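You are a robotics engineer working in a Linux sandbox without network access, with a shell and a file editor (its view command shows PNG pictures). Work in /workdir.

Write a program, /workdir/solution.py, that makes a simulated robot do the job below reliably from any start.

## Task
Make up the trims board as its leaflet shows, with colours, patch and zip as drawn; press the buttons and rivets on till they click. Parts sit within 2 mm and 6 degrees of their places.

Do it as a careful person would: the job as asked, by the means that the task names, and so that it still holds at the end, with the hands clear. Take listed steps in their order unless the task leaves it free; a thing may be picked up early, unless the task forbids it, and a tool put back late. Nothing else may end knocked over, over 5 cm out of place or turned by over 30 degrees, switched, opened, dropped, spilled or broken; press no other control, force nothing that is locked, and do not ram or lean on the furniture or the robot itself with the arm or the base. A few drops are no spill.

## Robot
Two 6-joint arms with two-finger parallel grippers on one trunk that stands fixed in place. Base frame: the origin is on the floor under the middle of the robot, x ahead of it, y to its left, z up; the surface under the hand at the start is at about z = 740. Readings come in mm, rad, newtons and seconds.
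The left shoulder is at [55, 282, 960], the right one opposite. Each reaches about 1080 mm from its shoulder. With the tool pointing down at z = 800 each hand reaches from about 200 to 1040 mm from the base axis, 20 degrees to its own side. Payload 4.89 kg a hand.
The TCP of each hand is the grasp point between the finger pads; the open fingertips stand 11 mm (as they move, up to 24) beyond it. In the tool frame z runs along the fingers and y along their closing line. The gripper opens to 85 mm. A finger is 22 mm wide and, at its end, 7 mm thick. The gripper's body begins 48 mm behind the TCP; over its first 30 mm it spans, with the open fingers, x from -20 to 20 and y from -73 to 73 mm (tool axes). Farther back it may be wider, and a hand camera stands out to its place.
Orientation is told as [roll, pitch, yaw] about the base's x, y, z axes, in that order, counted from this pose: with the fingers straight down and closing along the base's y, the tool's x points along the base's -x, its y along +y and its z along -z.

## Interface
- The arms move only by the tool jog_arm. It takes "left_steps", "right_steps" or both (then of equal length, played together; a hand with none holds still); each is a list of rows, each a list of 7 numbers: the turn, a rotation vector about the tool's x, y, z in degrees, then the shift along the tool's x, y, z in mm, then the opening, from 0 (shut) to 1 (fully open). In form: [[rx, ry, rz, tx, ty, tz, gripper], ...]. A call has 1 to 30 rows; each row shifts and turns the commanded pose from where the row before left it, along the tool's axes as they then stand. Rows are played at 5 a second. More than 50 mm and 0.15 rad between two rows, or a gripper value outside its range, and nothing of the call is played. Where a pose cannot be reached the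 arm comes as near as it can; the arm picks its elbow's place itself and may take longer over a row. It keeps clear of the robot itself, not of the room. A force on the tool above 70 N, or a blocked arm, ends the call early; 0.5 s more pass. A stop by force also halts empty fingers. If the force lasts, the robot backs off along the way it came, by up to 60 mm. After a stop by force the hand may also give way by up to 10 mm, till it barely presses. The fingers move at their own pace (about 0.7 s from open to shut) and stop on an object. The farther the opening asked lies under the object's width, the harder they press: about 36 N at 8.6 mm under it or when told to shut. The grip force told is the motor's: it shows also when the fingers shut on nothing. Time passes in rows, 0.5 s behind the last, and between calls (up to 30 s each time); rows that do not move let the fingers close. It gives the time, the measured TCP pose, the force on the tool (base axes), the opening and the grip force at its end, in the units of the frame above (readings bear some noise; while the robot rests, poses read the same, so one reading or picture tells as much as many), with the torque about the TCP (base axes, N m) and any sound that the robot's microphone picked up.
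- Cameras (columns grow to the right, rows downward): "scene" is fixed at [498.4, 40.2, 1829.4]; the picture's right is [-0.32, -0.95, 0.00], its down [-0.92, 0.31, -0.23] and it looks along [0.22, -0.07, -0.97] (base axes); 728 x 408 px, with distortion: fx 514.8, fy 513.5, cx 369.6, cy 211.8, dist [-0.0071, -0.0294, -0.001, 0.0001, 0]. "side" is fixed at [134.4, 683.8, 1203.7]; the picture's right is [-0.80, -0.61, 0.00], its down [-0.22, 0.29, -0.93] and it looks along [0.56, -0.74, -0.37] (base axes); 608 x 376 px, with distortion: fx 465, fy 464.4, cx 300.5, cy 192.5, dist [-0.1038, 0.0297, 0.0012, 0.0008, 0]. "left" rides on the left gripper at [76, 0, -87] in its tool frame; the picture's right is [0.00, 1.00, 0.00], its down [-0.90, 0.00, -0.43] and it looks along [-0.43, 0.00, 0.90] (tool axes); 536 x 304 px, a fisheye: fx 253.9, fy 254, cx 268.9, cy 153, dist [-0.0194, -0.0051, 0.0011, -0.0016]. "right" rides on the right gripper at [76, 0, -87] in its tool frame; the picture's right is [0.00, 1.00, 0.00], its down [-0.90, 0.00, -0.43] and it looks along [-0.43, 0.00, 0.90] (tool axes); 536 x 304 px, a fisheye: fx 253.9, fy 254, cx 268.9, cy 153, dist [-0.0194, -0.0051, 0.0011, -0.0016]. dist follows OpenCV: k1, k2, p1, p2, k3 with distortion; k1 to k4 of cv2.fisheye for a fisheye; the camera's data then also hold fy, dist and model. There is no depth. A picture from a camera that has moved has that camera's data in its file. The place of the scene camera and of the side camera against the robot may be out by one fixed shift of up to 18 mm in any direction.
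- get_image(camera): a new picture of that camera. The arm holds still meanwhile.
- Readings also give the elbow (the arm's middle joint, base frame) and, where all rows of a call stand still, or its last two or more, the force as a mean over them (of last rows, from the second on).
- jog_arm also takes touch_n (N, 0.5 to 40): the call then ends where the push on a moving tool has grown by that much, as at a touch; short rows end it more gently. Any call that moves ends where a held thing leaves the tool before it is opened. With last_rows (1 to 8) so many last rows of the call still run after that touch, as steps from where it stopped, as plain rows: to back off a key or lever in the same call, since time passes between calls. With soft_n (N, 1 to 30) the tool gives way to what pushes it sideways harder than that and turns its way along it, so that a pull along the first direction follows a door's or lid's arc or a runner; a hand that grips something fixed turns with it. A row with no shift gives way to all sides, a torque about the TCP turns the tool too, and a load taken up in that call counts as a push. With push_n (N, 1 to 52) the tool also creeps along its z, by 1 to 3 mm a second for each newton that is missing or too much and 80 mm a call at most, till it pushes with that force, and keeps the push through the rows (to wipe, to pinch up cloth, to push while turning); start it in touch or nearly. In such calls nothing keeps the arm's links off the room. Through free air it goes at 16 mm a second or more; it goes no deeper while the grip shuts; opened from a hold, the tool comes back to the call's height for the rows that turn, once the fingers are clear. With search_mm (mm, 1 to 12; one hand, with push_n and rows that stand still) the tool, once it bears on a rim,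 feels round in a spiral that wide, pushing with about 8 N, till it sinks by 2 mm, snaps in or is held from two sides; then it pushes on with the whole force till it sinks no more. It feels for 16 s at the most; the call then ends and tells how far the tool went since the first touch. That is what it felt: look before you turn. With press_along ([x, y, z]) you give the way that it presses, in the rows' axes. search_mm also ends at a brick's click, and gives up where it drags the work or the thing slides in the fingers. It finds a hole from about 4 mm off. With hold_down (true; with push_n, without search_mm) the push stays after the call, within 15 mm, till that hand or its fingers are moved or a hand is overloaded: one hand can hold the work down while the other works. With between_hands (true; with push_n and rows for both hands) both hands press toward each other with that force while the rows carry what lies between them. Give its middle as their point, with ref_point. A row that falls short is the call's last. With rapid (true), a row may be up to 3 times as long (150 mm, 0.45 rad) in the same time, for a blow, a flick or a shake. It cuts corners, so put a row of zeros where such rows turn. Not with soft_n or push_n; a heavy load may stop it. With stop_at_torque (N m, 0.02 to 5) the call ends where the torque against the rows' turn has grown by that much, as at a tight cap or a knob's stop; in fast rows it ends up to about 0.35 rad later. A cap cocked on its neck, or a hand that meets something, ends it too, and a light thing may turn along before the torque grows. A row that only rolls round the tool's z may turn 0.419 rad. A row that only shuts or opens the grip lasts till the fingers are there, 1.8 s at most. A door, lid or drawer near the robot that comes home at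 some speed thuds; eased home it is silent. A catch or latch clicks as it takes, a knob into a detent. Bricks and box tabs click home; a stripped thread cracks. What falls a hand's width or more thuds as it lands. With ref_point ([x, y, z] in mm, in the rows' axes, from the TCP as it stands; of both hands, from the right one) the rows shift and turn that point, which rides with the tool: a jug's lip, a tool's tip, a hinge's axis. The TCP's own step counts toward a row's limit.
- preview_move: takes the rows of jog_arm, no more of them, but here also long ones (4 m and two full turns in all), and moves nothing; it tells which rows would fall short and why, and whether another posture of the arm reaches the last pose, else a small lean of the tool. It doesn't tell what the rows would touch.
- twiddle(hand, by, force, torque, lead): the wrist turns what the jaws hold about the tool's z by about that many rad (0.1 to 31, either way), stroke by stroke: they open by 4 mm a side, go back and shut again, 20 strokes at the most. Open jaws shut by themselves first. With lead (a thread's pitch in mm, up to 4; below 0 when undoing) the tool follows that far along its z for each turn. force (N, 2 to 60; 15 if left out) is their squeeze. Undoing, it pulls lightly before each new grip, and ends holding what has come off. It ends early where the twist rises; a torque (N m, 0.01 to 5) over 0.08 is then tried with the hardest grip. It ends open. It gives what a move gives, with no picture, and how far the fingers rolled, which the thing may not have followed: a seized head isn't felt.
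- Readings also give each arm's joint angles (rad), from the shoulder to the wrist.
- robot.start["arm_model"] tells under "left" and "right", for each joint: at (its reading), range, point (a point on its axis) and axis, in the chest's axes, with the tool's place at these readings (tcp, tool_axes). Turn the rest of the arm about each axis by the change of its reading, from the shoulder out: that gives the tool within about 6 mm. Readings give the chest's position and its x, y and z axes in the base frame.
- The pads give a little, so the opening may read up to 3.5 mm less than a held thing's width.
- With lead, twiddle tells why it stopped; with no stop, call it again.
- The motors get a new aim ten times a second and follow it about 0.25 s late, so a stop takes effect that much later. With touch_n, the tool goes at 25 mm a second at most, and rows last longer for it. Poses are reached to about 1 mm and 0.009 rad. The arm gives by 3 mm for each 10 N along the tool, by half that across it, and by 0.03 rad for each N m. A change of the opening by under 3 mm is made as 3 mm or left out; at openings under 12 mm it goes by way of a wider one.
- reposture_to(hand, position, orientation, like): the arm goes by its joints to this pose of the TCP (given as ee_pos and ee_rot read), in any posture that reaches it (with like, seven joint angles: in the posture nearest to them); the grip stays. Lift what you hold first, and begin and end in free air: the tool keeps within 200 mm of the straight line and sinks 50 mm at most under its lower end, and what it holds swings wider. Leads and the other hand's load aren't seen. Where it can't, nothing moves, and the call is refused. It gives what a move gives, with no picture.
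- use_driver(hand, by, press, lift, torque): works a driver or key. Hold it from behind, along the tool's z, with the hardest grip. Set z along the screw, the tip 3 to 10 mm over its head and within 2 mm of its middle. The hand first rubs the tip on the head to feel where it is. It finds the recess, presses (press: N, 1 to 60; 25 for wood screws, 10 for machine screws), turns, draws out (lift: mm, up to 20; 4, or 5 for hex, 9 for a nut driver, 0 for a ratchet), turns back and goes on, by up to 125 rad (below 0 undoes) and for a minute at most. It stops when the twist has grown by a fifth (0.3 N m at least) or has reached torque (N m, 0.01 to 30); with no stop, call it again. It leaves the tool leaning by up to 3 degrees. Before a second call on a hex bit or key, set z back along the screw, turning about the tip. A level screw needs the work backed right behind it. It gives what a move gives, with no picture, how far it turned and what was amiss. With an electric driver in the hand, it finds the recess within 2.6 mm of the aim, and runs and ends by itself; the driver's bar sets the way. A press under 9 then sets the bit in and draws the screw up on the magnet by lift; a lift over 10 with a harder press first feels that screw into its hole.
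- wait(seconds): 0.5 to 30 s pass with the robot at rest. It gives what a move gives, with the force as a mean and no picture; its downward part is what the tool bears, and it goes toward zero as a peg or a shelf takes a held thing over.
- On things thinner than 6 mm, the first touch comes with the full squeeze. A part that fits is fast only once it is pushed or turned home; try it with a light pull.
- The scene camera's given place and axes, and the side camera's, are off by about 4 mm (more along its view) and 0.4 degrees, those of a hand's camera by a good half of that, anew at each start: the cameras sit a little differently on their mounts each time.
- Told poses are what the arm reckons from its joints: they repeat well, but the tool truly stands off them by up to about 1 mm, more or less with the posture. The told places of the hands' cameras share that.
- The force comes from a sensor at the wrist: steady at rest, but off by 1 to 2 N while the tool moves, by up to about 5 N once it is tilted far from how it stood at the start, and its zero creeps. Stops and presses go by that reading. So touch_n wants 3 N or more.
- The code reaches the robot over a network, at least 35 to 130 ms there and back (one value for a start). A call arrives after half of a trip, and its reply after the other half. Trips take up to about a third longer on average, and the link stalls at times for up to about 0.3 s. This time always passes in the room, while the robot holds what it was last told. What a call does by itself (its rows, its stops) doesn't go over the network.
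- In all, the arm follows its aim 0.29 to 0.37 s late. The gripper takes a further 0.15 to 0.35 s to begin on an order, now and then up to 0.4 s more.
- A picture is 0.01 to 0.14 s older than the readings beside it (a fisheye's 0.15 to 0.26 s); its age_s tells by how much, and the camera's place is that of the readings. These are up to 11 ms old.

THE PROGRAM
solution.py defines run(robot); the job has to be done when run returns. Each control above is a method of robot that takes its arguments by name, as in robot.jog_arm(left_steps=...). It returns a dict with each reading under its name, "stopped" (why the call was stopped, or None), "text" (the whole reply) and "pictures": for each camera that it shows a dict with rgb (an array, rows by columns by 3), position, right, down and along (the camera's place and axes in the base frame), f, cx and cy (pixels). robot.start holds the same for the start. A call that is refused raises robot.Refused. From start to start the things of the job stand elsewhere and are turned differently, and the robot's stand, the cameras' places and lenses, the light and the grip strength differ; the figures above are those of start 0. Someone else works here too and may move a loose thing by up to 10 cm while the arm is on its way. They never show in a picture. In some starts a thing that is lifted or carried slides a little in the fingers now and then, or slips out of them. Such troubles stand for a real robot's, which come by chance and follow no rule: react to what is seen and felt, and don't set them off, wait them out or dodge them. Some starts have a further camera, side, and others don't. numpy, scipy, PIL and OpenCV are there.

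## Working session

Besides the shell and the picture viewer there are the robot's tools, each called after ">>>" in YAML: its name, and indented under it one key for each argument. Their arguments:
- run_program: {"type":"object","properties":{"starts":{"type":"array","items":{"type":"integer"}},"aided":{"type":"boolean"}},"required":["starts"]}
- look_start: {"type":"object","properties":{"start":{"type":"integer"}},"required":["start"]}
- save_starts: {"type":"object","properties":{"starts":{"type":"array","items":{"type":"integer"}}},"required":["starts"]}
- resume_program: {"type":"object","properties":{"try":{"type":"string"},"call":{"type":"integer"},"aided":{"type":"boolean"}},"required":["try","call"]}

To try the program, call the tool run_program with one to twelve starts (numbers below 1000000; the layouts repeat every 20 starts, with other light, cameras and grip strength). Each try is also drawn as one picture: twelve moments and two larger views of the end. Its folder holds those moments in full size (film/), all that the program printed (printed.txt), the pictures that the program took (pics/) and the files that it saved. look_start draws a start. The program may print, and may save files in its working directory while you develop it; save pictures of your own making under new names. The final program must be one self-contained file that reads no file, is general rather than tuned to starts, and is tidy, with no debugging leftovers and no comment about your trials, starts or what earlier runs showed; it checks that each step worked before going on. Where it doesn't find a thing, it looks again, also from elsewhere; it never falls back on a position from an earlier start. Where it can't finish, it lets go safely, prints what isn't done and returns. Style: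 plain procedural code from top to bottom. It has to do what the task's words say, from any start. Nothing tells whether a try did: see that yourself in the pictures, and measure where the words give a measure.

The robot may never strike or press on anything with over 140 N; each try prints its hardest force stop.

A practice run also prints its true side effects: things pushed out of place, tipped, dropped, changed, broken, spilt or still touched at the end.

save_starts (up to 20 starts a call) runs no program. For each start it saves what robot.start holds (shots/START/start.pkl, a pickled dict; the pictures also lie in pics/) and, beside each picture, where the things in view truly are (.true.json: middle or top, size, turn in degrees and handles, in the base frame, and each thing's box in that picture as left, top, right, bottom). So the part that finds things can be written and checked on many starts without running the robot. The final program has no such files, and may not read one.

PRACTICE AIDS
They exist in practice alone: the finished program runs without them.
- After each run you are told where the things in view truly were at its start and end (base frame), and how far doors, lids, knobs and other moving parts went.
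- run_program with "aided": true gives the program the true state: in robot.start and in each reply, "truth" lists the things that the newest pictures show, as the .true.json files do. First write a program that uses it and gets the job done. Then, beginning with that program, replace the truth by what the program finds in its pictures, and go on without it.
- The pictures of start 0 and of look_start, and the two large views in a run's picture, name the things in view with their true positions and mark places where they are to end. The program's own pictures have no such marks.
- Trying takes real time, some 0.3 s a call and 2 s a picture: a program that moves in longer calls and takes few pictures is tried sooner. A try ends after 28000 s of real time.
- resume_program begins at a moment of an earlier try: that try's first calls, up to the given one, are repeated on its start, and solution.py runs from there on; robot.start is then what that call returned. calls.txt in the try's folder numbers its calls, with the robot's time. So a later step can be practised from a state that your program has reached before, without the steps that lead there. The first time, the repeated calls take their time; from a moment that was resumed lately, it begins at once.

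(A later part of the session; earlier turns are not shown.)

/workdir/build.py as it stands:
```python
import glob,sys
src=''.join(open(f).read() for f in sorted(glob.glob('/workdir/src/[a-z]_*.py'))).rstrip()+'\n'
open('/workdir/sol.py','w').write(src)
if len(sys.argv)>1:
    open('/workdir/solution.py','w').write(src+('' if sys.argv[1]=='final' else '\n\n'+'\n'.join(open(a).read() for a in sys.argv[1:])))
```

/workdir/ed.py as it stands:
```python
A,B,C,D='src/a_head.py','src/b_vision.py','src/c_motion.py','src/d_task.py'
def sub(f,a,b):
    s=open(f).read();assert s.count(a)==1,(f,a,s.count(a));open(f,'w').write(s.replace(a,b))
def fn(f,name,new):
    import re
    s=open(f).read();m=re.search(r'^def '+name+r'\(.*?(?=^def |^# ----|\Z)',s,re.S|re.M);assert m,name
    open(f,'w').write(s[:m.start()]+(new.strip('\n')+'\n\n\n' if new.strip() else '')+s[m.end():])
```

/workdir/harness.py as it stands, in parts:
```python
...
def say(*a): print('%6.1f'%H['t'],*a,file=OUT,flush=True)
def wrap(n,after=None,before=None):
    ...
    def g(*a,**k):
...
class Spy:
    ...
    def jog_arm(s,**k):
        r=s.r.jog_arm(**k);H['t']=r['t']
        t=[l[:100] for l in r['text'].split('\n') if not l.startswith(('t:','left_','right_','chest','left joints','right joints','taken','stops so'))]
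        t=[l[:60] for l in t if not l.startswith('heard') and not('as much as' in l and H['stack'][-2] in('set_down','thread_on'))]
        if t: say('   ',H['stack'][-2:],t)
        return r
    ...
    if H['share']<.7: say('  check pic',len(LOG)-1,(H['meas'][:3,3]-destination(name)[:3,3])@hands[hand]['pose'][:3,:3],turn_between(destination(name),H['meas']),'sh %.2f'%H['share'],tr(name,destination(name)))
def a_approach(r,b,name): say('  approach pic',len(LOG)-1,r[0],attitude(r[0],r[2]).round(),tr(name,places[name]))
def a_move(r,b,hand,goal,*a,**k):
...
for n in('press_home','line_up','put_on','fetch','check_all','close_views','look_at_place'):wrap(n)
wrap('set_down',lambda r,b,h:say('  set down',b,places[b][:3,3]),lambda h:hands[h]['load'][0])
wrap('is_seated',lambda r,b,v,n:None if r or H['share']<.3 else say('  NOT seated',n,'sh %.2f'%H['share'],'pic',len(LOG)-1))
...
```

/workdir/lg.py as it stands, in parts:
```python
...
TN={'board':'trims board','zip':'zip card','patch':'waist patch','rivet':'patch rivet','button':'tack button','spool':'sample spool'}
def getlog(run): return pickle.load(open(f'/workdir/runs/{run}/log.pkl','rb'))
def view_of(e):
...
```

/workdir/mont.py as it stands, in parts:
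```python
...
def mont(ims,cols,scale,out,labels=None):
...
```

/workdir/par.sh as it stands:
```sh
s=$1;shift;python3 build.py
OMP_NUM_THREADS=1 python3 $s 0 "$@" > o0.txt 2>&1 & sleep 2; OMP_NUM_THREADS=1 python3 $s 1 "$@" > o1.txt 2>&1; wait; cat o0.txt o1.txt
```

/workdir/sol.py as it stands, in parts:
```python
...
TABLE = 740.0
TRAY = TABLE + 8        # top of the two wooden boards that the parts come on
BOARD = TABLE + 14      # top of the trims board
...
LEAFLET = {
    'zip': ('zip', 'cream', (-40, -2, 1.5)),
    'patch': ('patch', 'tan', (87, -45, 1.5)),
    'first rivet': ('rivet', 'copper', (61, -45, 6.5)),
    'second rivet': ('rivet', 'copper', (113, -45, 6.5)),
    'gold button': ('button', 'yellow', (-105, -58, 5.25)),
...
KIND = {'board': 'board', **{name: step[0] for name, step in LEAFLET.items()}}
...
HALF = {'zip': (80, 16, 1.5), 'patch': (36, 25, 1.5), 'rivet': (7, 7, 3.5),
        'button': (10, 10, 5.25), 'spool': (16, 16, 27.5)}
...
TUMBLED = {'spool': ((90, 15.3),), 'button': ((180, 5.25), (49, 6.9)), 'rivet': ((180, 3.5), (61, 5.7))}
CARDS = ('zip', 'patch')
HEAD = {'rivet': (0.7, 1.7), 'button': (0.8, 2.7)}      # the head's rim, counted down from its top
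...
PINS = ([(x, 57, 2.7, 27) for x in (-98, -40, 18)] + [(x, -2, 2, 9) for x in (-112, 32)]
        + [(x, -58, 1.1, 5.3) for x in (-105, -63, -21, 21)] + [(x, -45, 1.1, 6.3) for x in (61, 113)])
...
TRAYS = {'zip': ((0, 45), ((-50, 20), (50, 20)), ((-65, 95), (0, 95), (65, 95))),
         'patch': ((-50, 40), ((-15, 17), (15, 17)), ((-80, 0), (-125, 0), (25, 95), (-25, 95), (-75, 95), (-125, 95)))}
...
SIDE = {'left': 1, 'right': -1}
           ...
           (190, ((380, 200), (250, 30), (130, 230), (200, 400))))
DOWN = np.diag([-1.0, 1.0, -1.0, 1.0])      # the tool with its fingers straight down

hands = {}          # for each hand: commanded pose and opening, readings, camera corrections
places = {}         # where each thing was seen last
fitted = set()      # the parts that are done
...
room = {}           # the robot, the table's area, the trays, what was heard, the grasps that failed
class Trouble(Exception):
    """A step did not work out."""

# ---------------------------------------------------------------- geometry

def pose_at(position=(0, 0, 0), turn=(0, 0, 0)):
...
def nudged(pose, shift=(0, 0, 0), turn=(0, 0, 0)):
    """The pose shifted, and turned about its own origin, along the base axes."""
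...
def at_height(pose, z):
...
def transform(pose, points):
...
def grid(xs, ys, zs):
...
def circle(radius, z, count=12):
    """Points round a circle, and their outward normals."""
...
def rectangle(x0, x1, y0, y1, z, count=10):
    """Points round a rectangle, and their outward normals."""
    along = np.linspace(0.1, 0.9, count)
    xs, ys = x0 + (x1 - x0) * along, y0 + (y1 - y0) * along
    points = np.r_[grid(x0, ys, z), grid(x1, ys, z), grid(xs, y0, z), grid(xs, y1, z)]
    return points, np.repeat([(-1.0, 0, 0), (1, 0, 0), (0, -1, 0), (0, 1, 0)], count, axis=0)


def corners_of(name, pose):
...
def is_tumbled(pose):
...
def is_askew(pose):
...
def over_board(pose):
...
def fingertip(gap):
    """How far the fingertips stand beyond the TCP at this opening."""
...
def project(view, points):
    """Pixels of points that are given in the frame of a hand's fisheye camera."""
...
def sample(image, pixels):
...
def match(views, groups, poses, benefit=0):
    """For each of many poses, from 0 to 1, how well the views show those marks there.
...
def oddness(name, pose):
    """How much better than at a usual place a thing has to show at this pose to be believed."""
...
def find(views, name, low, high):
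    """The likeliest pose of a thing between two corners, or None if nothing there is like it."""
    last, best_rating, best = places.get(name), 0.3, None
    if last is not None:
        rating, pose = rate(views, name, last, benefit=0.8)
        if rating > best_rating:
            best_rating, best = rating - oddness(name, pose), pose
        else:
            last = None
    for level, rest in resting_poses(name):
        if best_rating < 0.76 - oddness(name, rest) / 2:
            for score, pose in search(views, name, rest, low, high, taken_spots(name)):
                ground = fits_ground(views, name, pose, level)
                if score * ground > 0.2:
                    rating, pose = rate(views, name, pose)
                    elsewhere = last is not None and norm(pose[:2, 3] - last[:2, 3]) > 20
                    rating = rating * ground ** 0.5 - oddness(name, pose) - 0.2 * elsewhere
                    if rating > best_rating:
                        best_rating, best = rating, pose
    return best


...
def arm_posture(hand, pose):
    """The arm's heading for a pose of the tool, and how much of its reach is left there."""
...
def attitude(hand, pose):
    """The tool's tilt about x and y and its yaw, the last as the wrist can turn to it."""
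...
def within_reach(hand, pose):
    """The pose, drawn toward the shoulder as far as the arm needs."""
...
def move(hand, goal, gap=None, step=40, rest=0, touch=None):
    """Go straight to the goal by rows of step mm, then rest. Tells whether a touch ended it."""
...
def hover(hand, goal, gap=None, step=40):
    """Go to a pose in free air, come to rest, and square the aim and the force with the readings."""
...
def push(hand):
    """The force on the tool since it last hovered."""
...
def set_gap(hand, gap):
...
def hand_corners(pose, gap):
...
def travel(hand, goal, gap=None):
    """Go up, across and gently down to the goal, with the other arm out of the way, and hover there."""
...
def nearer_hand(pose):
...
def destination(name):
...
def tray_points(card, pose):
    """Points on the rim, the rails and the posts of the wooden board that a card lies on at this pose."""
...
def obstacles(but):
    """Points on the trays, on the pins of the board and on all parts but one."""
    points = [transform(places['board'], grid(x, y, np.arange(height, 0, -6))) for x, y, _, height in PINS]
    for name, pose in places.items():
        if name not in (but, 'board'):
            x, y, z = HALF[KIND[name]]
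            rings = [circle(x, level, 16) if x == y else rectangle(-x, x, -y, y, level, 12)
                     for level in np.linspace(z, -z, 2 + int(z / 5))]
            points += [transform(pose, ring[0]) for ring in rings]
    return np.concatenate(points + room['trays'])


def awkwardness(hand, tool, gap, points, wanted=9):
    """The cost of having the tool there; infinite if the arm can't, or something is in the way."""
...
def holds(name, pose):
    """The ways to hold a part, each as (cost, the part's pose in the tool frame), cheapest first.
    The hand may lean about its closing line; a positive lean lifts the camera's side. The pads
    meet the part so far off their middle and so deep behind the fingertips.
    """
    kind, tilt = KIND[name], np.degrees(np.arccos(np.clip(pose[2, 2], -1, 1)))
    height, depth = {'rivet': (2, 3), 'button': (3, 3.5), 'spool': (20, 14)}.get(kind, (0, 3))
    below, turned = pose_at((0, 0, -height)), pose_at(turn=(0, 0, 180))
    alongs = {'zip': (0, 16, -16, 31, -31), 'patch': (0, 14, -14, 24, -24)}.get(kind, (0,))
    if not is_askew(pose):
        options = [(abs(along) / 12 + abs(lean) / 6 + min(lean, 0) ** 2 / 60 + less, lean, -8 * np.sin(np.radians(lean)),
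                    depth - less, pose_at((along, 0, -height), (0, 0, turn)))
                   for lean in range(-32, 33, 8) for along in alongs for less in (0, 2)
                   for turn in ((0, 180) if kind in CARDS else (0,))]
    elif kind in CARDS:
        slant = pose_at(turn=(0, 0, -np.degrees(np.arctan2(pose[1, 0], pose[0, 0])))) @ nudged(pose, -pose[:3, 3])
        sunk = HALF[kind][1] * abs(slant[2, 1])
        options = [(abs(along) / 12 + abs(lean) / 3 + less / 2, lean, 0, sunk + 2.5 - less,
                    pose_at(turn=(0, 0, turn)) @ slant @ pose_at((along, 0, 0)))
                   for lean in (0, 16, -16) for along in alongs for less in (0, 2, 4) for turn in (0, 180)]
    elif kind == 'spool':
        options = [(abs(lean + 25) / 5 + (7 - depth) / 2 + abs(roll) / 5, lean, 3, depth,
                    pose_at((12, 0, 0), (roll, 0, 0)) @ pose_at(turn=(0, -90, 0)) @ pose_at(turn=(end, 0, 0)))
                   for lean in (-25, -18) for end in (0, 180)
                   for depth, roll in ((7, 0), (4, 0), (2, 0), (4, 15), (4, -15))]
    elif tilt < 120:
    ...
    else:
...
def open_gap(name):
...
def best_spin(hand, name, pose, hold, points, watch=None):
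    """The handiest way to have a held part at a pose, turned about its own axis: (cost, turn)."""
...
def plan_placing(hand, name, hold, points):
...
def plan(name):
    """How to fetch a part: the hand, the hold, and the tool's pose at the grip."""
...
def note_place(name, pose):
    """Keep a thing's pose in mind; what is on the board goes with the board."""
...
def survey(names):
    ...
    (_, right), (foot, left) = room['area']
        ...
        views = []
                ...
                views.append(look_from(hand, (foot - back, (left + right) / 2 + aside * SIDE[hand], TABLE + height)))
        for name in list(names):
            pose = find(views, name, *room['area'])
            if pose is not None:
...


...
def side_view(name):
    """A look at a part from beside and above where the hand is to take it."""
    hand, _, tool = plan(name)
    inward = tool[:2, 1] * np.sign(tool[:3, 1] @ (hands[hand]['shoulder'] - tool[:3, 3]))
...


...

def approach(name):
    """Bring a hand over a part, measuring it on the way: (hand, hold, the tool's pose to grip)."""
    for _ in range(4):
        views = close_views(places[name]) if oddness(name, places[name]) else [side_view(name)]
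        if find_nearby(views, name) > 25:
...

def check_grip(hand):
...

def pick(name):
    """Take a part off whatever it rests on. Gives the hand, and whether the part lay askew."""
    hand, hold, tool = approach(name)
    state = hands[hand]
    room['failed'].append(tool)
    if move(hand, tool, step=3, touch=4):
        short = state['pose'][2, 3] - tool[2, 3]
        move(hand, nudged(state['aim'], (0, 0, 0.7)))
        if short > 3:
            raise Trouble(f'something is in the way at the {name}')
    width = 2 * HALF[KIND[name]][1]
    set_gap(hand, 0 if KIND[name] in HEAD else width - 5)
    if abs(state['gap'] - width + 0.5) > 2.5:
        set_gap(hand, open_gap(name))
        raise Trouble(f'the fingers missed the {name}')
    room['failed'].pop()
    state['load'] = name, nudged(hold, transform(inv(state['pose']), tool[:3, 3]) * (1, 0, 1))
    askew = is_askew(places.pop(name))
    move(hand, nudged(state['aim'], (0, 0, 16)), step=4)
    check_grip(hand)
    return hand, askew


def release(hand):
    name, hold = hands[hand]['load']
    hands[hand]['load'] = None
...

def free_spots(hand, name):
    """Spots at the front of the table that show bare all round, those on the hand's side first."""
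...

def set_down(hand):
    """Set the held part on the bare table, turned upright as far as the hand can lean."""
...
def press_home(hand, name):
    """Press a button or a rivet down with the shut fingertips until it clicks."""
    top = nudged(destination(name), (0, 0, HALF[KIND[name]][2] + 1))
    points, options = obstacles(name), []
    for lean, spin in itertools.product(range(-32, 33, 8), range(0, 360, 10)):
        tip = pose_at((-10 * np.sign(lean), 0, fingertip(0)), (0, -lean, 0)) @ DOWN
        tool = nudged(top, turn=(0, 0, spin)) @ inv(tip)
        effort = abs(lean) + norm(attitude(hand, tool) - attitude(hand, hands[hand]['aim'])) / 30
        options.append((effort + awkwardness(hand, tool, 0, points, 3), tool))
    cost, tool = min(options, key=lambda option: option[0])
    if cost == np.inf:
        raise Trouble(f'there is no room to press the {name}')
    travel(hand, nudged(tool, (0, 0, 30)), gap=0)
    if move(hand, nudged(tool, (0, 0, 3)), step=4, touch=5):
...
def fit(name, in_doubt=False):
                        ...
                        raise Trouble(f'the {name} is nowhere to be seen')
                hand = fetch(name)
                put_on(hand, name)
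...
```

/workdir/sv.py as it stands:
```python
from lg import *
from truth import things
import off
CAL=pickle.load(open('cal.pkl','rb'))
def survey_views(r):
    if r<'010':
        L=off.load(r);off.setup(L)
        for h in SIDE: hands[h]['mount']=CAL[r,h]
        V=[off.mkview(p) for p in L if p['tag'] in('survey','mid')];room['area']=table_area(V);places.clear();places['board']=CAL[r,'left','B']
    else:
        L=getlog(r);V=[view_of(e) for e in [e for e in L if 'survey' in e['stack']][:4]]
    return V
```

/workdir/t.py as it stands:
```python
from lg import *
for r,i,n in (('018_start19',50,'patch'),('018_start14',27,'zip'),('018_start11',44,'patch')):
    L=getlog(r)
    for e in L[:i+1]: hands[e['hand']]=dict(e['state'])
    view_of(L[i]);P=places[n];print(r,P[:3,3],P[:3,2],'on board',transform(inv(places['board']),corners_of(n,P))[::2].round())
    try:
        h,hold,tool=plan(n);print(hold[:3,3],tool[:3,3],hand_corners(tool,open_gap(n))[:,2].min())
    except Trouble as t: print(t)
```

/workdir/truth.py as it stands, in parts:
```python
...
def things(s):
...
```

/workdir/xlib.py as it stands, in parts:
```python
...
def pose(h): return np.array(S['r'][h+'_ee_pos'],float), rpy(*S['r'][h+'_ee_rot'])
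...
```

```bash
cd /workdir && python3 - <<'E'
from ed import *
sub(B,"if best_rating < 0.76 - oddness(name, rest) / 2:","if best_rating < min(0.76, 0.85 - oddness(name, rest)):")
sub(C,'''        slant = pose_at(turn=(0, 0, -np.degrees(np.arctan2(pose[1, 0], pose[0, 0])))) @ nudged(pose, -pose[:3, 3])
        sunk = HALF[kind][1] * abs(slant[2, 1])
        options = [(abs(along) / 12 + abs(lean) / 3 + less / 2, lean, 0, sunk + 2.5 - less,
                    pose_at(turn=(0, 0, turn)) @ slant @ pose_at((along, 0, 0)))
                   for lean in (0, 16, -16) for along in alongs for less in (0, 2, 4) for turn in (0, 180)]
''','''        pitch, roll = np.degrees(np.arcsin(pose[2, :2]))
        options = [(abs(along) / 12 + abs(lean) / 3 + 2 * less - 2 * kept, lean, 0,
                    HALF[kind][1] * abs(kept * pose[2, 1]) + 2 - less,
                    pose_at(turn=(0, 0, turn)) @ pose_at(turn=(kept * roll, -pitch, 0)) @ pose_at((along, 0, 0)))
                   for lean in (0, 16, -16) for along in alongs for less in (0, 2) for turn in (0, 180)
                   for kept in (1, 0.5, 0)]
''')
sub(C,"min(lean, 0) ** 2 / 60 + less, lean","min(lean, 0) ** 2 / 60 + 2 * less, lean")
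fn(D,'pick','''
def pick(name):
    """Take a part off whatever it rests on. Gives the hand, and whether the part lay askew."""
    hand, hold, tool = approach(name)
    state, kind, width = hands[hand], KIND[name], 2 * HALF[KIND[name]][1]
    room['failed'].append(tool)
    deeper = 5 if kind in CARDS and oddness(name, places[name]) else 0
    if move(hand, nudged(tool, (0, 0, -deeper)), step=3, touch=4) or push(hand)[2] > 1.5:
        short = state['pose'][2, 3] - tool[2, 3]
        move(hand, at_height(state['aim'], state['pose'][2, 3] + fingertip(width) - fingertip(open_gap(name)) - 0.2))
        if short > (6 if kind == 'spool' else 3):
            raise Trouble(f'something is in the way at the {name}')
    set_gap(hand, 0 if kind in HEAD else width - 5)
    if abs(state['gap'] - width + 0.5) > 2.5:
        set_gap(hand, open_gap(name))
        hover(hand, nudged(state['aim'], (0, 0, 25)), step=10)
        raise Trouble(f'the fingers missed the {name}')
    room['failed'].pop()
    sunk = transform(inv(state['pose']), tool[:3, 3]) * (1, 0, 1)
    state['load'] = name, nudged(hold, sunk)
    askew = is_askew(places.pop(name)) or sunk[2] < -2
    hover(hand, nudged(state['aim'], (0, 0, 16)), step=4)
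    check_grip(hand)
    return hand, askew
''')
fn(D,'free_spots','''
def free_spots(name):
    """Spots where the table showed bare all round at the last survey, each as (cost, spot)."""
    (front, right), (foot, left) = room['area']
    reach = max(HALF[KIND[name]]) + 25
    area = np.concatenate([circle(radius, 0, int(radius))[0] for radius in np.arange(reach, 0, -10)])
    spots = grid(np.arange(front + 40, foot - 100, 20), np.arange(right + 120, left - 120, 20), TABLE)
    bare = match(room['views'], [('table', 1, area)], np.array([pose_at(spot) for spot in spots]))
    return [(100 * (1 - score), spot) for score, spot in zip(bare, spots) if not over_board(pose_at(spot))]
''')
fn(D,'set_down','''
def plan_setting_down(hand):
    """The tool's pose with its load on the bare table near by, upright as far as the hand can lean."""
    state = hands[hand]
    name, hold = state['load']
    lean = np.degrees(np.arctan2(hold[0, 2], -hold[2, 2]))
    lean = min((lean + 90) % 180 - 90, 72) if KIND[name] == 'spool' else np.clip(lean, -36, 65)
    leaning, points = inv(pose_at(hold[:3, 3], (0, -lean, 0)) @ DOWN), obstacles(name)
    spots = [(cost + norm(spot[:2] - state['pose'][:2, 3]) / 25, spot) for cost, spot in free_spots(name)]
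    best = np.inf, None
    for cost, spot in sorted(spots, key=lambda option: option[0]):
        cost += max(0, max(HALF[KIND[name]]) + 30 - norm(points[:, :2] - spot[:2], axis=1).min())
        if cost < best[0]:
            heading = arm_posture(hand, pose_at(spot, (0, 0, 90 * SIDE[hand])) @ leaning)[0]
            yaw = heading + 80 * SIDE[hand] if lean > 40 else attitude(hand, state['aim'])[2]
            tool = pose_at(spot, (0, 0, np.clip(yaw, heading - 140, heading + 140))) @ leaning
            lowest = np.r_[hand_corners(tool, state['gap']), corners_of(name, tool @ hold)][:, 2].min()
            tool = nudged(tool, (0, 0, TABLE - lowest))
            best = min(best, (cost + awkwardness(hand, tool, 60, points, 20), tool), key=lambda option: option[0])
    if best[1] is None:
        raise Trouble(f'there is no room to set the {name} down')
    return best[1]


def set_down(hand):
    name, _ = hands[hand]['load']
    tool = plan_setting_down(hand)
    travel(hand, nudged(tool, (0, 0, 15)))
    move(hand, nudged(tool, (0, 0, -10)), step=1, touch=4)
    release(hand)
    move(hand, nudged(hands[hand]['aim'], (0, 0, 20)) @ pose_at((0, 0, -35)), step=10)
    (across, _, _, x), (along, _, _, y) = places[name][:2]
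    note_place(name, pose_at((x, y, TABLE + HALF[KIND[name]][2]), (0, 0, np.degrees(np.arctan2(along, across)))))
''')
sub(D,'''        for name in list(names):
''','''        room['views'] = views
        for name in list(names):
''')
E
python3 t.py; cat > t14.py <<'E'
from sv import *
import sol
ims=[]
for r in ('018_start11','018_start14','018_start19','017_start10','017_start17','016_start8','016_start13','013_start7'):
    L=getlog(r);V=survey_views(r);view_of(L[15]);room['views']=V;room['trays']=[tray_points(c,places[c]) for c in CARDS]
    xs,ys=np.arange(1050,250,-2.),np.arange(650,-650,-3.);im=np.zeros((len(xs),len(ys),3));W=1e-9
    for v in V:
        p=transform(inv(v['camera']),grid(xs,ys,TABLE));px=project(v,p).reshape(len(xs),len(ys),2).astype(np.float32);w=(sample(v['clear'],px)/(norm(p,axis=1).reshape(px.shape[:2])/300)**12)[...,None]
        im+=w*cv2.remap(v['rgb'],px[...,0],px[...,1],1);W=W+w
    im=(im/W).astype(np.uint8);uv=lambda p:(int((650-p[1])/3),int((1050-p[0])/2))
    cv2.rectangle(im,uv(room['area'][0]),uv(room['area'][1]),(255,0,0))
    for n in ('zip','patch','yellow spool','white spool','green spool'):
        if KIND[n]=='spool' and not is_tumbled(places[n]): continue
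        h,hold,tool=plan(n);hands[h].update(load=(n,hold),pose=tool,aim=tool,gap=31);t0=time.time();T=plan_setting_down(h);c=(T@hold)[:3,3]
        cv2.arrowedLine(im,uv(places[n][:3,3]),uv(c),(255,0,255));print(r,n,c.round(),attitude(h,T).round(),'%.2f'%(T@hold)[2,2],'%.1fs'%(time.time()-t0)) if KIND[n]=='spool' else 0
    ims.append(im)
mont(ims,4,1,'v/a.png',['']*len(ims))
E
rm -f v/a.png; python3 t14.py
```

```text
018_start19 [527.69 150.06 742.04] [ 0.03 -0.01  1.  ] on board [[133. 149. -14.]
 [158. 192. -13.]
 [195. 113. -14.]
 [220. 156. -13.]]
[ 0.    0.   17.68] [528.15 149.82 759.71] 739.4540271581286
018_start14 [ 708.27 -128.32  755.07] [ 0.04 -0.06  1.  ] on board [[  4.  24.   6.]
 [-28.  18.   5.]
 [-28. 181.  -6.]
 [-59. 174.  -7.]]
[ 0.    0.   20.54] [ 708.27 -128.32  775.61] 753.6712145903227
018_start11 [632.38 171.25 750.3 ] [-0.24  0.11  0.96] on board [[-135. -141.  -15.]
 [-150.  -95.   -2.]
 [ -66. -121.   -8.]
 [ -81.  -75.    4.]]
[ 0.    0.   18.68] [627.75 171.62 768.39] 740.278911473533
018_start11 yellow spool [ 496. -280.  768.] [  61.  -22. -110.] 1.00 0.1s
018_start11 white spool [ 496. -160.  768.] [ 65.  -5. -95.] 1.00 0.1s
018_start14 white spool [ 562. -200.  768.] [ 64.  -8. -97.] -1.00 0.1s
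018_start14 green spool [ 562. -380.  768.] [  59.  -28. -116.] -1.00 0.1s
018_start19 yellow spool [ 498. -350.  768.] [  58.  -30. -117.] 1.00 0.1s
018_start19 white spool [ 498. -210.  768.] [  64.  -12. -101.] 1.00 0.1s
017_start10 yellow spool [ 516. -190.  768.] [ 64.  -9. -98.] 1.00 0.1s
017_start10 green spool [ 456. -130.  768.] [ 65.  -2. -92.] 1.00 0.1s
017_start17 yellow spool [ 668. -320.  768.] [  63.  -17. -105.] 1.00 0.1s
017_start17 white spool [ 688. -160.  768.] [ 65.  -0. -90.] 1.00 0.1s
016_start13 white spool [452. -80. 768.] [ 65.   6. -84.] -1.00 0.1sTraceback (most recent call last):
  File "/workdir/t14.py", line 14, in <module>
    h,hold,tool=plan(n);hands[h].update(load=(n,hold),pose=tool,aim=tool,gap=31);t0=time.time();T=plan_setting_down(h);c=(T@hold)[:3,3]
                ~~~~^^^
  File "/workdir/sol.py", line 922, in plan
    raise Trouble(f'no hand can take the {name} where it is')
sol.Trouble: no hand can take the yellow spool where it is
```

View /workdir/v/a.png

```text
The path /workdir/v/a.png does not exist. Please provide a valid path.
```

```bash
cd /workdir && sed -i "s/^        h,hold,tool=plan(n)/        if KIND[n]=='spool': places['zip']=destination('zip')\n        h,hold,tool=plan(n)/; s/;print(r,n,c.round().*$//" t14.py; rm -f v/a.png; python3 t14.py; cat t6.py; cat truth.py
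```

```text
from off import *
np.set_printoptions(precision=1,suppress=True)
FOOT=[908,1008,858,958,958,1008,958,958,958,908,808,858,958,808,858,900,858,1008,858,858]
for h in SIDE: hands[h]=dict(shoulder=np.array([60,420*SIDE[h],960.]),load=None)
def layout(n):
    T=things(n);g=lambda k:[t for t in T if t['name']==TN[k]];places.clear()
    t=g('board')[0];places['board']=pose_at((*t['centre'][:2],754),(0,0,t['yaw']));room['area']=np.array([[0,0],[FOOT[n],0]])
    for name,t in list(zip(('silver button','red button','gold button','black button'),sorted(g('button'),key=lambda t:-t['centre'][1])))+list(zip(('first rivet','second rivet'),g('rivet')))+[('patch',g('patch')[0]),('zip',g('zip')[0])]+list(zip(('yellow spool','white spool','green spool'),g('spool'))):
        k=KIND[name];P=pose_at((*t['centre'][:2],t['foot_top_z'][0]+HALF[k][2]),(0,0,t['yaw']))
        if t['tilt']:P=pose_at((*t['centre'][:2],755.3),(0,0,t['yaw']+90))@pose_at(turn=(0,90,0))
        places[name]=P
if __name__=='__main__':
  for n in range(20):
    layout(n);o=f'{n:2d}';t0=time.time()
    for name in LEAFLET:
        try:
            h,hold,flip,tool=plan(name);a=attitude(h,tool);o+=f" |{name[:2]} {h[0]} {a[2]:.0f}"
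            if norm(a[:2])>1:o+=f" L{np.degrees(np.arcsin(tool[2,0])):.0f}"
            if name=='zip':o+=f" o{hold[0,3]:.0f}"
            if is_lying(places[name]):o+=f" lying low {hand_corners(tool,31)[:,2].min():.0f}"
            else:
                c,sp=plan_placing(h,name,hold,flip,obstacles(name));o+=f">{attitude(h,nudged(destination(name),turn=(0,0,sp))@inv(hold))[2]:.0f}"
        except Trouble as e:o+=f' |{name} FAIL'
        places[name]=destination(name)
    print(o,'%.1fs'%(time.time()-t0))
import json,glob
def things(s):
    out={}
    for f in glob.glob(f'/workdir/shots/{s}/pics/*.true.json'):
        for t in json.load(open(f))['things']:
            out[(t['name'],tuple(t['centre']))]=t
    return [out[k] for k in sorted(out)]
if __name__=='__main__':
    for s in range(20):
        T=things(s)
        print(s, ' | '.join(f"{t['name'].split()[0][:5]} {int(t['centre'][0])},{int(t['centre'][1])},{int(t['centre'][2])} y{int(t['yaw'])}"+(f" T{t['tilt']}" if t['tilt'] else '') for t in T if t['name'] not in('tack button','patch rivet')), sum(t['name']=='tack button' for t in T), sum(t['name']=='patch rivet' for t in T))Traceback (most recent call last):
  File "/workdir/t14.py", line 15, in <module>
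    h,hold,tool=plan(n);hands[h].update(load=(n,hold),pose=tool,aim=tool,gap=31);t0=time.time();T=plan_setting_down(h);c=(T@hold)[:3,3]
                ~~~~^^^
  File "/workdir/sol.py", line 922, in plan
    raise Trouble(f'no hand can take the {name} where it is')
sol.Trouble: no hand can take the yellow spool where it is
```

View /workdir/v/a.png

```text
The path /workdir/v/a.png does not exist. Please provide a valid path.
```

```bash
cd /workdir && cat > t6.py <<'E'
from lg import *
from truth import things
np.set_printoptions(precision=1,suppress=True)
FOOT=[908,1008,858,958,958,1008,958,958,958,908,808,858,958,808,858,900,858,1008,858,858]
def layout(n):
    for h in SIDE: hands[h]=dict(shoulder=np.array([60,420*SIDE[h],960.]),load=None)
    T=things(n);g=lambda k:[t for t in T if t['name']==TN[k]];places.clear();fitted.clear()
    t=g('board')[0];places['board']=pose_at((*t['centre'][:2],754),(0,0,t['yaw']));room.update(area=np.array([[0,0],[FOOT[n],0]]),failed=[])
    for name,t in list(zip(('silver button','red button','gold button','black button'),sorted(g('button'),key=lambda t:-t['centre'][1])))+list(zip(('first rivet','second rivet'),g('rivet')))+[('patch',g('patch')[0]),('zip',g('zip')[0])]+list(zip(('yellow spool','white spool','green spool'),g('spool'))):
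        k=KIND[name];P=pose_at((*t['centre'][:2],t['foot_top_z'][0]+HALF[k][2]),(0,0,t['yaw']))
        if t['tilt']:P=pose_at((*t['centre'][:2],755.3),(0,0,t['yaw']+90))@pose_at(turn=(0,-90,0))
        places[name]=P
    room['trays']=[tray_points(c,places[c]) for c in CARDS]
if __name__=='__main__':
  print(getlog('018_start11')[0]['state']['shoulder'])
  for n in range(20):
    layout(n);o=f'{n:2d}';t0=time.time()
    for name in LEAFLET:
        try:
            h,hold,tool=plan(name);c=awkwardness(h,tool,open_gap(name),obstacles(name));lean=np.degrees(np.arcsin(tool[2,0]))
            if is_tumbled(places[name]):o+=f" |{name[:2]} lying L{lean:.0f} r{np.degrees(np.arcsin(tool[2,1])):.0f} d{hold[2,3]:.0f} c{c:.0f}"
            else:
                c2,sp=plan_placing(h,name,hold,obstacles(name))
                if abs(lean)>1 or c>8 or c2>8:o+=f" |{name[:3]} {h[0]} L{lean:.0f} c{c:.0f}>{c2:.0f}"
        except Trouble as e:o+=f' |{name} FAIL {transform(inv(Z),places[name][:3,3])} {Z[:3,0]@places[name][:3,2]:.2f}'
        if name=='zip':Z=places[name]
        if 'spool' not in name:places[name]=destination(name)
    print(o,'%.1fs'%(time.time()-t0))
E
python3 t6.py
```

```text
[ 59.7 420.  959.9]
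 0 |ye lying L-25 r-0 d21 c0 2.2s
 1 |gol l L32 c1>6 |sil l L24 c1>4 |bla l L-8 c0>1 2.1s
 2 |zip r L8 c3>2 2.1s
 3 |sec l L-8 c0>4 |wh lying L-25 r0 d21 c1 1.8s
 4 |sec l L-8 c0>4 2.4s
 5 1.7s
 6 |zip r L8 c1>2 1.7s
 7 |sec l L-8 c0>4 |ye lying L-25 r0 d21 c1 |wh lying L-25 r0 d21 c1 1.4s
 8 1.7s
 9 |ye lying L-25 r-0 d21 c0 1.7s
10 |ye lying L-25 r-0 d21 c0 |wh lying L-25 r-0 d21 c1 1.4s
11 |ye lying L-25 r0 d21 c0 |wh lying L-25 r0 d21 c0 1.6s
12 |zip r L16 c3>2 |gol l L-16 c0>2 |sil l L16 c0>5 |bla l L-8 c0>2 |gr lying L-25 r-0 d21 c1 2.3s
13 |wh lying L-25 r-0 d21 c1 1.8s
14 |ye lying L-25 r0 d21 c1 |wh lying L-25 r-0 d21 c1 1.5s
15 |ye lying L-25 r0 d21 c0 |wh lying L-25 r0 d21 c1 1.5s
16 |zip r L24 c1>3 |ye lying L-25 r0 d21 c0 1.8s
17 |ye lying L-25 r-0 d21 c1 |gr lying L-25 r0 d21 c1 1.6s
18 |ye lying L-25 r-0 d21 c0 |gr lying L-25 r0 d21 c1 1.6s
19 |ye lying L-25 r0 d21 c0 |wh lying L-25 r0 d21 c0 1.4s
```

```bash
cd /workdir && cat > t15.py <<'E'
from t6 import *
import collections
rng=np.random.default_rng(int(sys.argv[1]));R=collections.Counter();F=[]
kind=sys.argv[2]
for n in range(int(sys.argv[1]),20,2):
  for rep in range(int(sys.argv[3])):
    layout(n);TR=[at_height(places[c],TRAY)@pose_at((*TRAYS[c][0],0)) for c in CARDS]
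    name=rng.choice([k for k in LEAFLET if KIND[k]==kind])
    for k in LEAFLET:
        if k==name: break
        places[k]=destination(k)
    src=places.pop(name)[:3,3];pts=obstacles(name)
    def level(p):
        if over_board(pose_at(p)): return BOARD
        return TRAY if any((abs(transform(inv(T),p)[:2])<100).all() for T in TR) else TABLE
    def free(P,lv):
        x,y,z=HALF[kind];q=transform(inv(P),pts)
        if ((norm(q[:,:2],axis=1)<x+.5)&(abs(q[:,2])<z+1)).any() if x==y else (abs(q)<np.add(HALF[kind],(2,2,8))).all(1)[pts[:,2]>lv].any(): return False
        return all(level(c)==lv for c in corners_of(name,P)) and corners_of(name,P)[:,0].max()<FOOT[n]
    while 1:
        p=src+(destination(name)[:3,3]-src)*rng.uniform(0,1)+rng.normal(0,25,3);lv=level(p)
        tilt,h=[(0,HALF[kind][2]),*TUMBLED.get(kind,())][1 if kind=='spool' else rng.integers(3) if kind in HEAD else 0]
        P=pose_at((*p[:2],lv+h),(0,0,rng.uniform(0,360)))@pose_at(turn=(0,-tilt,0))
        if free(P,lv): break
    if kind=='spool':
        for _ in range(rng.integers(50)):
            if free(P@pose_at((0,1.5,0)),lv): P=P@pose_at((0,1.5,0))
    places[name]=P
    try: h,hold,tool=plan(name);c=awkwardness(h,tool,open_gap(name),pts);r='ok' if c<10 else 'tight'
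    except Trouble: r='FAIL';F.append((n,name,P,dict(places)))
    R[int(lv),tilt,r]+=1
print(sorted(R.items()));pickle.dump(F,open(f'fail{sys.argv[1]}.pkl','wb'))
E
for k in spool zip patch button rivet; do echo $k; bash par.sh t15.py $k 8; done
```

```text
spool
[((740, 90, 'FAIL'), 2), ((740, 90, 'ok'), 40), ((748, 90, 'ok'), 26), ((754, 90, 'ok'), 11), ((754, 90, 'tight'), 1)]
[((740, 90, 'FAIL'), 1), ((740, 90, 'ok'), 45), ((748, 90, 'ok'), 15), ((754, 90, 'ok'), 19)]
zip
[((740, 0, 'FAIL'), 10), ((740, 0, 'ok'), 21), ((748, 0, 'ok'), 6), ((754, 0, 'ok'), 43)]
[((740, 0, 'FAIL'), 14), ((740, 0, 'ok'), 16), ((740, 0, 'tight'), 4), ((748, 0, 'ok'), 5), ((754, 0, 'ok'), 41)]
patch
[((740, 0, 'FAIL'), 9), ((740, 0, 'ok'), 34), ((740, 0, 'tight'), 1), ((748, 0, 'tight'), 2), ((754, 0, 'ok'), 34)]
[((740, 0, 'FAIL'), 15), ((740, 0, 'ok'), 37), ((740, 0, 'tight'), 4), ((748, 0, 'ok'), 2), ((748, 0, 'tight'), 1), ((754, 0, 'ok'), 21)]
button
[((740, 0, 'ok'), 7), ((740, 49, 'ok'), 11), ((740, 180, 'ok'), 6), ((748, 0, 'ok'), 8), ((748, 49, 'FAIL'), 1), ((748, 49, 'ok'), 8), ((748, 180, 'ok'), 11), ((754, 0, 'ok'), 7), ((754, 49, 'FAIL'), 1), ((754, 49, 'ok'), 7), ((754, 49, 'tight'), 1), ((754, 180, 'ok'), 12)]
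[((740, 0, 'ok'), 9), ((740, 49, 'FAIL'), 6), ((740, 49, 'ok'), 8), ((740, 180, 'ok'), 6), ((748, 0, 'ok'), 11), ((748, 49, 'FAIL'), 2), ((748, 49, 'ok'), 7), ((748, 49, 'tight'), 6), ((748, 180, 'ok'), 8), ((754, 0, 'ok'), 6), ((754, 49, 'ok'), 4), ((754, 49, 'tight'), 1), ((754, 180, 'ok'), 6)]
rivet
[((740, 0, 'ok'), 5), ((740, 61, 'FAIL'), 1), ((740, 61, 'ok'), 4), ((740, 180, 'ok'), 3), ((748, 0, 'ok'), 10), ((748, 61, 'FAIL'), 2), ((748, 61, 'ok'), 12), ((748, 61, 'tight'), 4), ((748, 180, 'ok'), 16), ((748, 180, 'tight'), 2), ((754, 0, 'ok'), 1), ((754, 61, 'FAIL'), 2), ((754, 61, 'ok'), 6), ((754, 61, 'tight'), 3), ((754, 180, 'ok'), 8), ((754, 180, 'tight'), 1)]
[((740, 0, 'ok'), 5), ((740, 61, 'FAIL'), 3), ((740, 61, 'ok'), 6), ((740, 61, 'tight'), 2), ((740, 180, 'ok'), 12), ((748, 0, 'ok'), 11), ((748, 0, 'tight'), 2), ((748, 61, 'FAIL'), 7), ((748, 61, 'ok'), 8), ((748, 61, 'tight'), 2), ((748, 180, 'ok'), 6), ((754, 0, 'ok'), 3), ((754, 61, 'ok'), 4), ((754, 61, 'tight'), 3), ((754, 180, 'ok'), 6)]
```

```bash
cd /workdir && python3 - <<'E'
from ed import *
sub(C,'''    """Points on the trays, on the pins of the board and on all parts but one."""
    points = [transform(places['board'], grid(x, y, np.arange(height, 0, -6))) for x, y, _, height in PINS]
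''','''    """Points on the trays, on the board's rim and pins, and on all parts but one."""
    pins = [grid(x, y, np.arange(height, 0, -6)) for x, y, _, height in PINS]
    points = [transform(places['board'], each) for each in (rectangle(-130, 130, -90, 90, -5, 32)[0], *pins)]
''')
sub(A,"    along = np.linspace(0.1, 0.9, count)\n","    along = np.linspace(0.1, 0.9, count) if count < 20 else np.linspace(0, 1, count)\n")
fn(C,'plan','''
def best_grasp(name, pose):
    """The handiest way to take a part at this pose: (cost, hand, hold, the tool's pose)."""
    points, best = obstacles(name), (np.inf, None, None, None)
    nearest = norm(pose[:3, 3] - hands[nearer_hand(pose)]['shoulder'])
    for hand in sorted(SIDE, key=lambda hand: hand != nearer_hand(pose)):
        for cost, hold in holds(name, pose):
            cost += (norm(pose[:3, 3] - hands[hand]['shoulder']) - nearest) / 40
            if cost < best[0]:
                picking, turn = best_spin(hand, name, pose, hold, points)
                cost += picking
                if cost < best[0] and not is_askew(pose):
                    cost += plan_placing(hand, name, hold, points)[0]
                if cost < best[0]:
                    best = cost, hand, hold, pose @ turn @ inv(hold)
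    return best


def plan_grasp(name):
    cost, *grasp = best_grasp(name, places[name])
    if cost > AWKWARD:
        raise HemmedIn(f'no hand can take the {name} where it is')
    return grasp


def plan_press(hand, name, top):
    """The tool's pose with its shut fingertips on this point of a part."""
    points, options = obstacles(name), []
    for lean, spin in itertools.product(range(-32, 33, 8), range(0, 360, 10)):
        tip = pose_at((-10 * np.sign(lean), 0, fingertip(0)), (0, -lean, 0)) @ DOWN
        tool = pose_at(top, (0, 0, spin)) @ inv(tip)
        effort = abs(lean) + norm(attitude(hand, tool) - attitude(hand, hands[hand]['aim'])) / 30
        options.append((effort + awkwardness(hand, tool, 0, points, 3), tool))
    cost, tool = min(options, key=lambda option: option[0])
    if cost == np.inf:
        raise Trouble(f'there is no room to press the {name}')
    return tool


def plan_slide(name):
    """The shortest free slide that brings a hemmed-in part to where it is easy to take."""
    pose, points = places[name], obstacles(name)
    points = points[points[:, 2] > corners_of(name, pose)[:, 2].min() + 2] * (1, 1, 0) + (0, 0, pose[2, 3])

    def overlap(shift):
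        return (HALF[KIND[name]] - abs(transform(inv(pose), points - shift))).min(1).max()

    allowed, best = max(overlap(0), 2) + 0.5, (np.inf, None)
    for distance, way in itertools.product((20, 45, 80, 130, 190), circle(1, 0, 36)[0]):
        end = nudged(pose, distance * way)
        inside = (room['area'][0] + 40 < end[:2, 3]).all() and (end[:2, 3] < room['area'][1] - 40).all()
        if best[0] > 12 and inside and all(overlap(part * way) < allowed for part in range(5, distance + 1, 5)):
            best = min(best, (best_grasp(name, end)[0], distance * way), key=lambda option: option[0])
    if best[1] is None:
        raise Trouble(f'the {name} cannot be slid free')
    return best[1]
''')
sub(A,'''# ---------------------------------------------------------------- geometry''','''class HemmedIn(Trouble):
    """A part lies where the fingers can't get round it."""


# ---------------------------------------------------------------- geometry''')
sub(A,"DOWN = np.diag","AWKWARD = 45            # a grasp that costs more than this is not tried\nDOWN = np.diag")
s=open(D).read().replace("= plan(name)","= plan_grasp(name)");open(D,'w').write(s)
sub(D,'''    top = nudged(destination(name), (0, 0, HALF[KIND[name]][2] + 1))
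    points, options = obstacles(name), []
    for lean, spin in itertools.product(range(-32, 33, 8), range(0, 360, 10)):
        tip = pose_at((-10 * np.sign(lean), 0, fingertip(0)), (0, -lean, 0)) @ DOWN
        tool = nudged(top, turn=(0, 0, spin)) @ inv(tip)
        effort = abs(lean) + norm(attitude(hand, tool) - attitude(hand, hands[hand]['aim'])) / 30
        options.append((effort + awkwardness(hand, tool, 0, points, 3), tool))
    cost, tool = min(options, key=lambda option: option[0])
    if cost == np.inf:
        raise Trouble(f'there is no room to press the {name}')
''','''    tool = plan_press(hand, name, transform(destination(name), (0, 0, HALF[KIND[name]][2] + 1)))
''')
fn(D,'fetch','''
def slide_free(name):
    """Draw a part into the open with the shut fingertips resting lightly on it."""
    pose, shift = places[name], plan_slide(name)
    hand = nearer_hand(pose)
    height = HALF[KIND[name]][0 if abs(pose[2, 2]) < 0.3 else 2]
    tool = plan_press(hand, name, pose[:3, 3] + (0, 0, height))
    travel(hand, nudged(tool, (0, 0, 20)), gap=0)
    move(hand, nudged(tool, (0, 0, -8)), step=2, touch=4)
    move(hand, nudged(hands[hand]['aim'], (0, 0, -1.5)))
    move(hand, within_reach(hand, nudged(hands[hand]['aim'], shift)), step=5, touch=12)
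    hover(hand, nudged(hands[hand]['aim'], (0, 0, 25)), step=8)
    note_place(name, nudged(pose, (hands[hand]['pose'][:3, 3] - tool[:3, 3]) * (1, 1, 0)))


def fetch(name, in_doubt):
    """Take a part in a hand, after setting it straight on the table if it lay askew. Gives the hand."""
    for _ in range(6):
        try:
            hand, askew = pick(name, in_doubt)
        except HemmedIn:
            if not in_doubt:
                raise
            slide_free(name)
            continue
        if not askew:
            return hand
        set_down(hand)
    raise Trouble(f'the {name} cannot be taken straight')
''')
sub(D,"def pick(name):","def pick(name, in_doubt):");sub(D,"= approach(name)","= approach(name, in_doubt)");sub(D,"def approach(name):","def approach(name, in_doubt):")
sub(D,"if oddness(name, places[name]) else [side_view(name)]","if in_doubt or oddness(name, places[name]) else [side_view(name)]")
sub(D,"hand = fetch(name)","hand = fetch(name, in_doubt)")
s=open('harness.py').read()
s=s.replace("def a_approach(r,b,name):","def a_approach(r,b,name,*a):").replace("wrap('set_down',","wrap('slide_free',lambda r,b,n:say('  SLID',b[:3,3],places[n][:3,3]),lambda n:places[n])\nwrap('set_down',").replace("in('set_down','thread_on')","in('set_down','thread_on','pick')")
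open('harness.py','w').write(s)
E
sed -i 's/plan(name)/plan_grasp(name)/; s/plan(n)/plan_grasp(n)/' t6.py t14.py t15.py
python3 - <<'E'
s=open('/workdir/t15.py').read()
s=s.replace("    except Trouble: r='FAIL';F.append((n,name,P,dict(places)))","""    except Trouble:
        t0=time.time()
        try: r='slide%d'%norm(plan_slide(name))
        except Trouble: r='FAIL';F.append((n,name,P,dict(places)))
        if time.time()-t0>15: print('slow',time.time()-t0)""").replace("R[int(lv),tilt,r]","R[r]")
open('/workdir/t15.py','w').write(s)
E
python3 t6.py | grep -c FAIL; for k in spool zip patch rivet; do echo $k; bash par.sh t15.py $k 8; done
```

```text
0
spool
[('FAIL', 1), ('ok', 78), ('tight', 1)]
[('FAIL', 1), ('ok', 79)]
zip
[('FAIL', 2), ('ok', 78)]
[('FAIL', 2), ('ok', 77), ('tight', 1)]
patch
[('FAIL', 4), ('ok', 73), ('tight', 3)]
[('FAIL', 9), ('ok', 69), ('tight', 2)]
rivet
[('FAIL', 5), ('ok', 65), ('tight', 10)]
[('FAIL', 10), ('ok', 59), ('tight', 11)]
```

```bash
cd /workdir && sed -i "s/np.array(\[\[0,0\],\[FOOT\[n\],0\]\])/np.array([[FOOT[n]-480,-520],[FOOT[n],520]])/" t6.py; for k in spool zip patch rivet; do echo $k; bash par.sh t15.py $k 8; done; sed -i "s/,'013_start7')/,'016_start17')/" t14.py; rm -f v/a.png; python3 t14.py
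```

```text
spool
[('FAIL', 1), ('ok', 78), ('tight', 1)]
[('ok', 79), ('slide20', 1)]
zip
[('ok', 78), ('slide20', 2)]
[('ok', 77), ('slide20', 2), ('tight', 1)]
patch
[('ok', 73), ('slide20', 4), ('tight', 3)]
[('ok', 69), ('slide19', 1), ('slide20', 8), ('tight', 2)]
rivet
[('ok', 65), ('slide19', 1), ('slide20', 4), ('tight', 10)]
[('ok', 59), ('slide19', 1), ('slide20', 9), ('tight', 11)]
```

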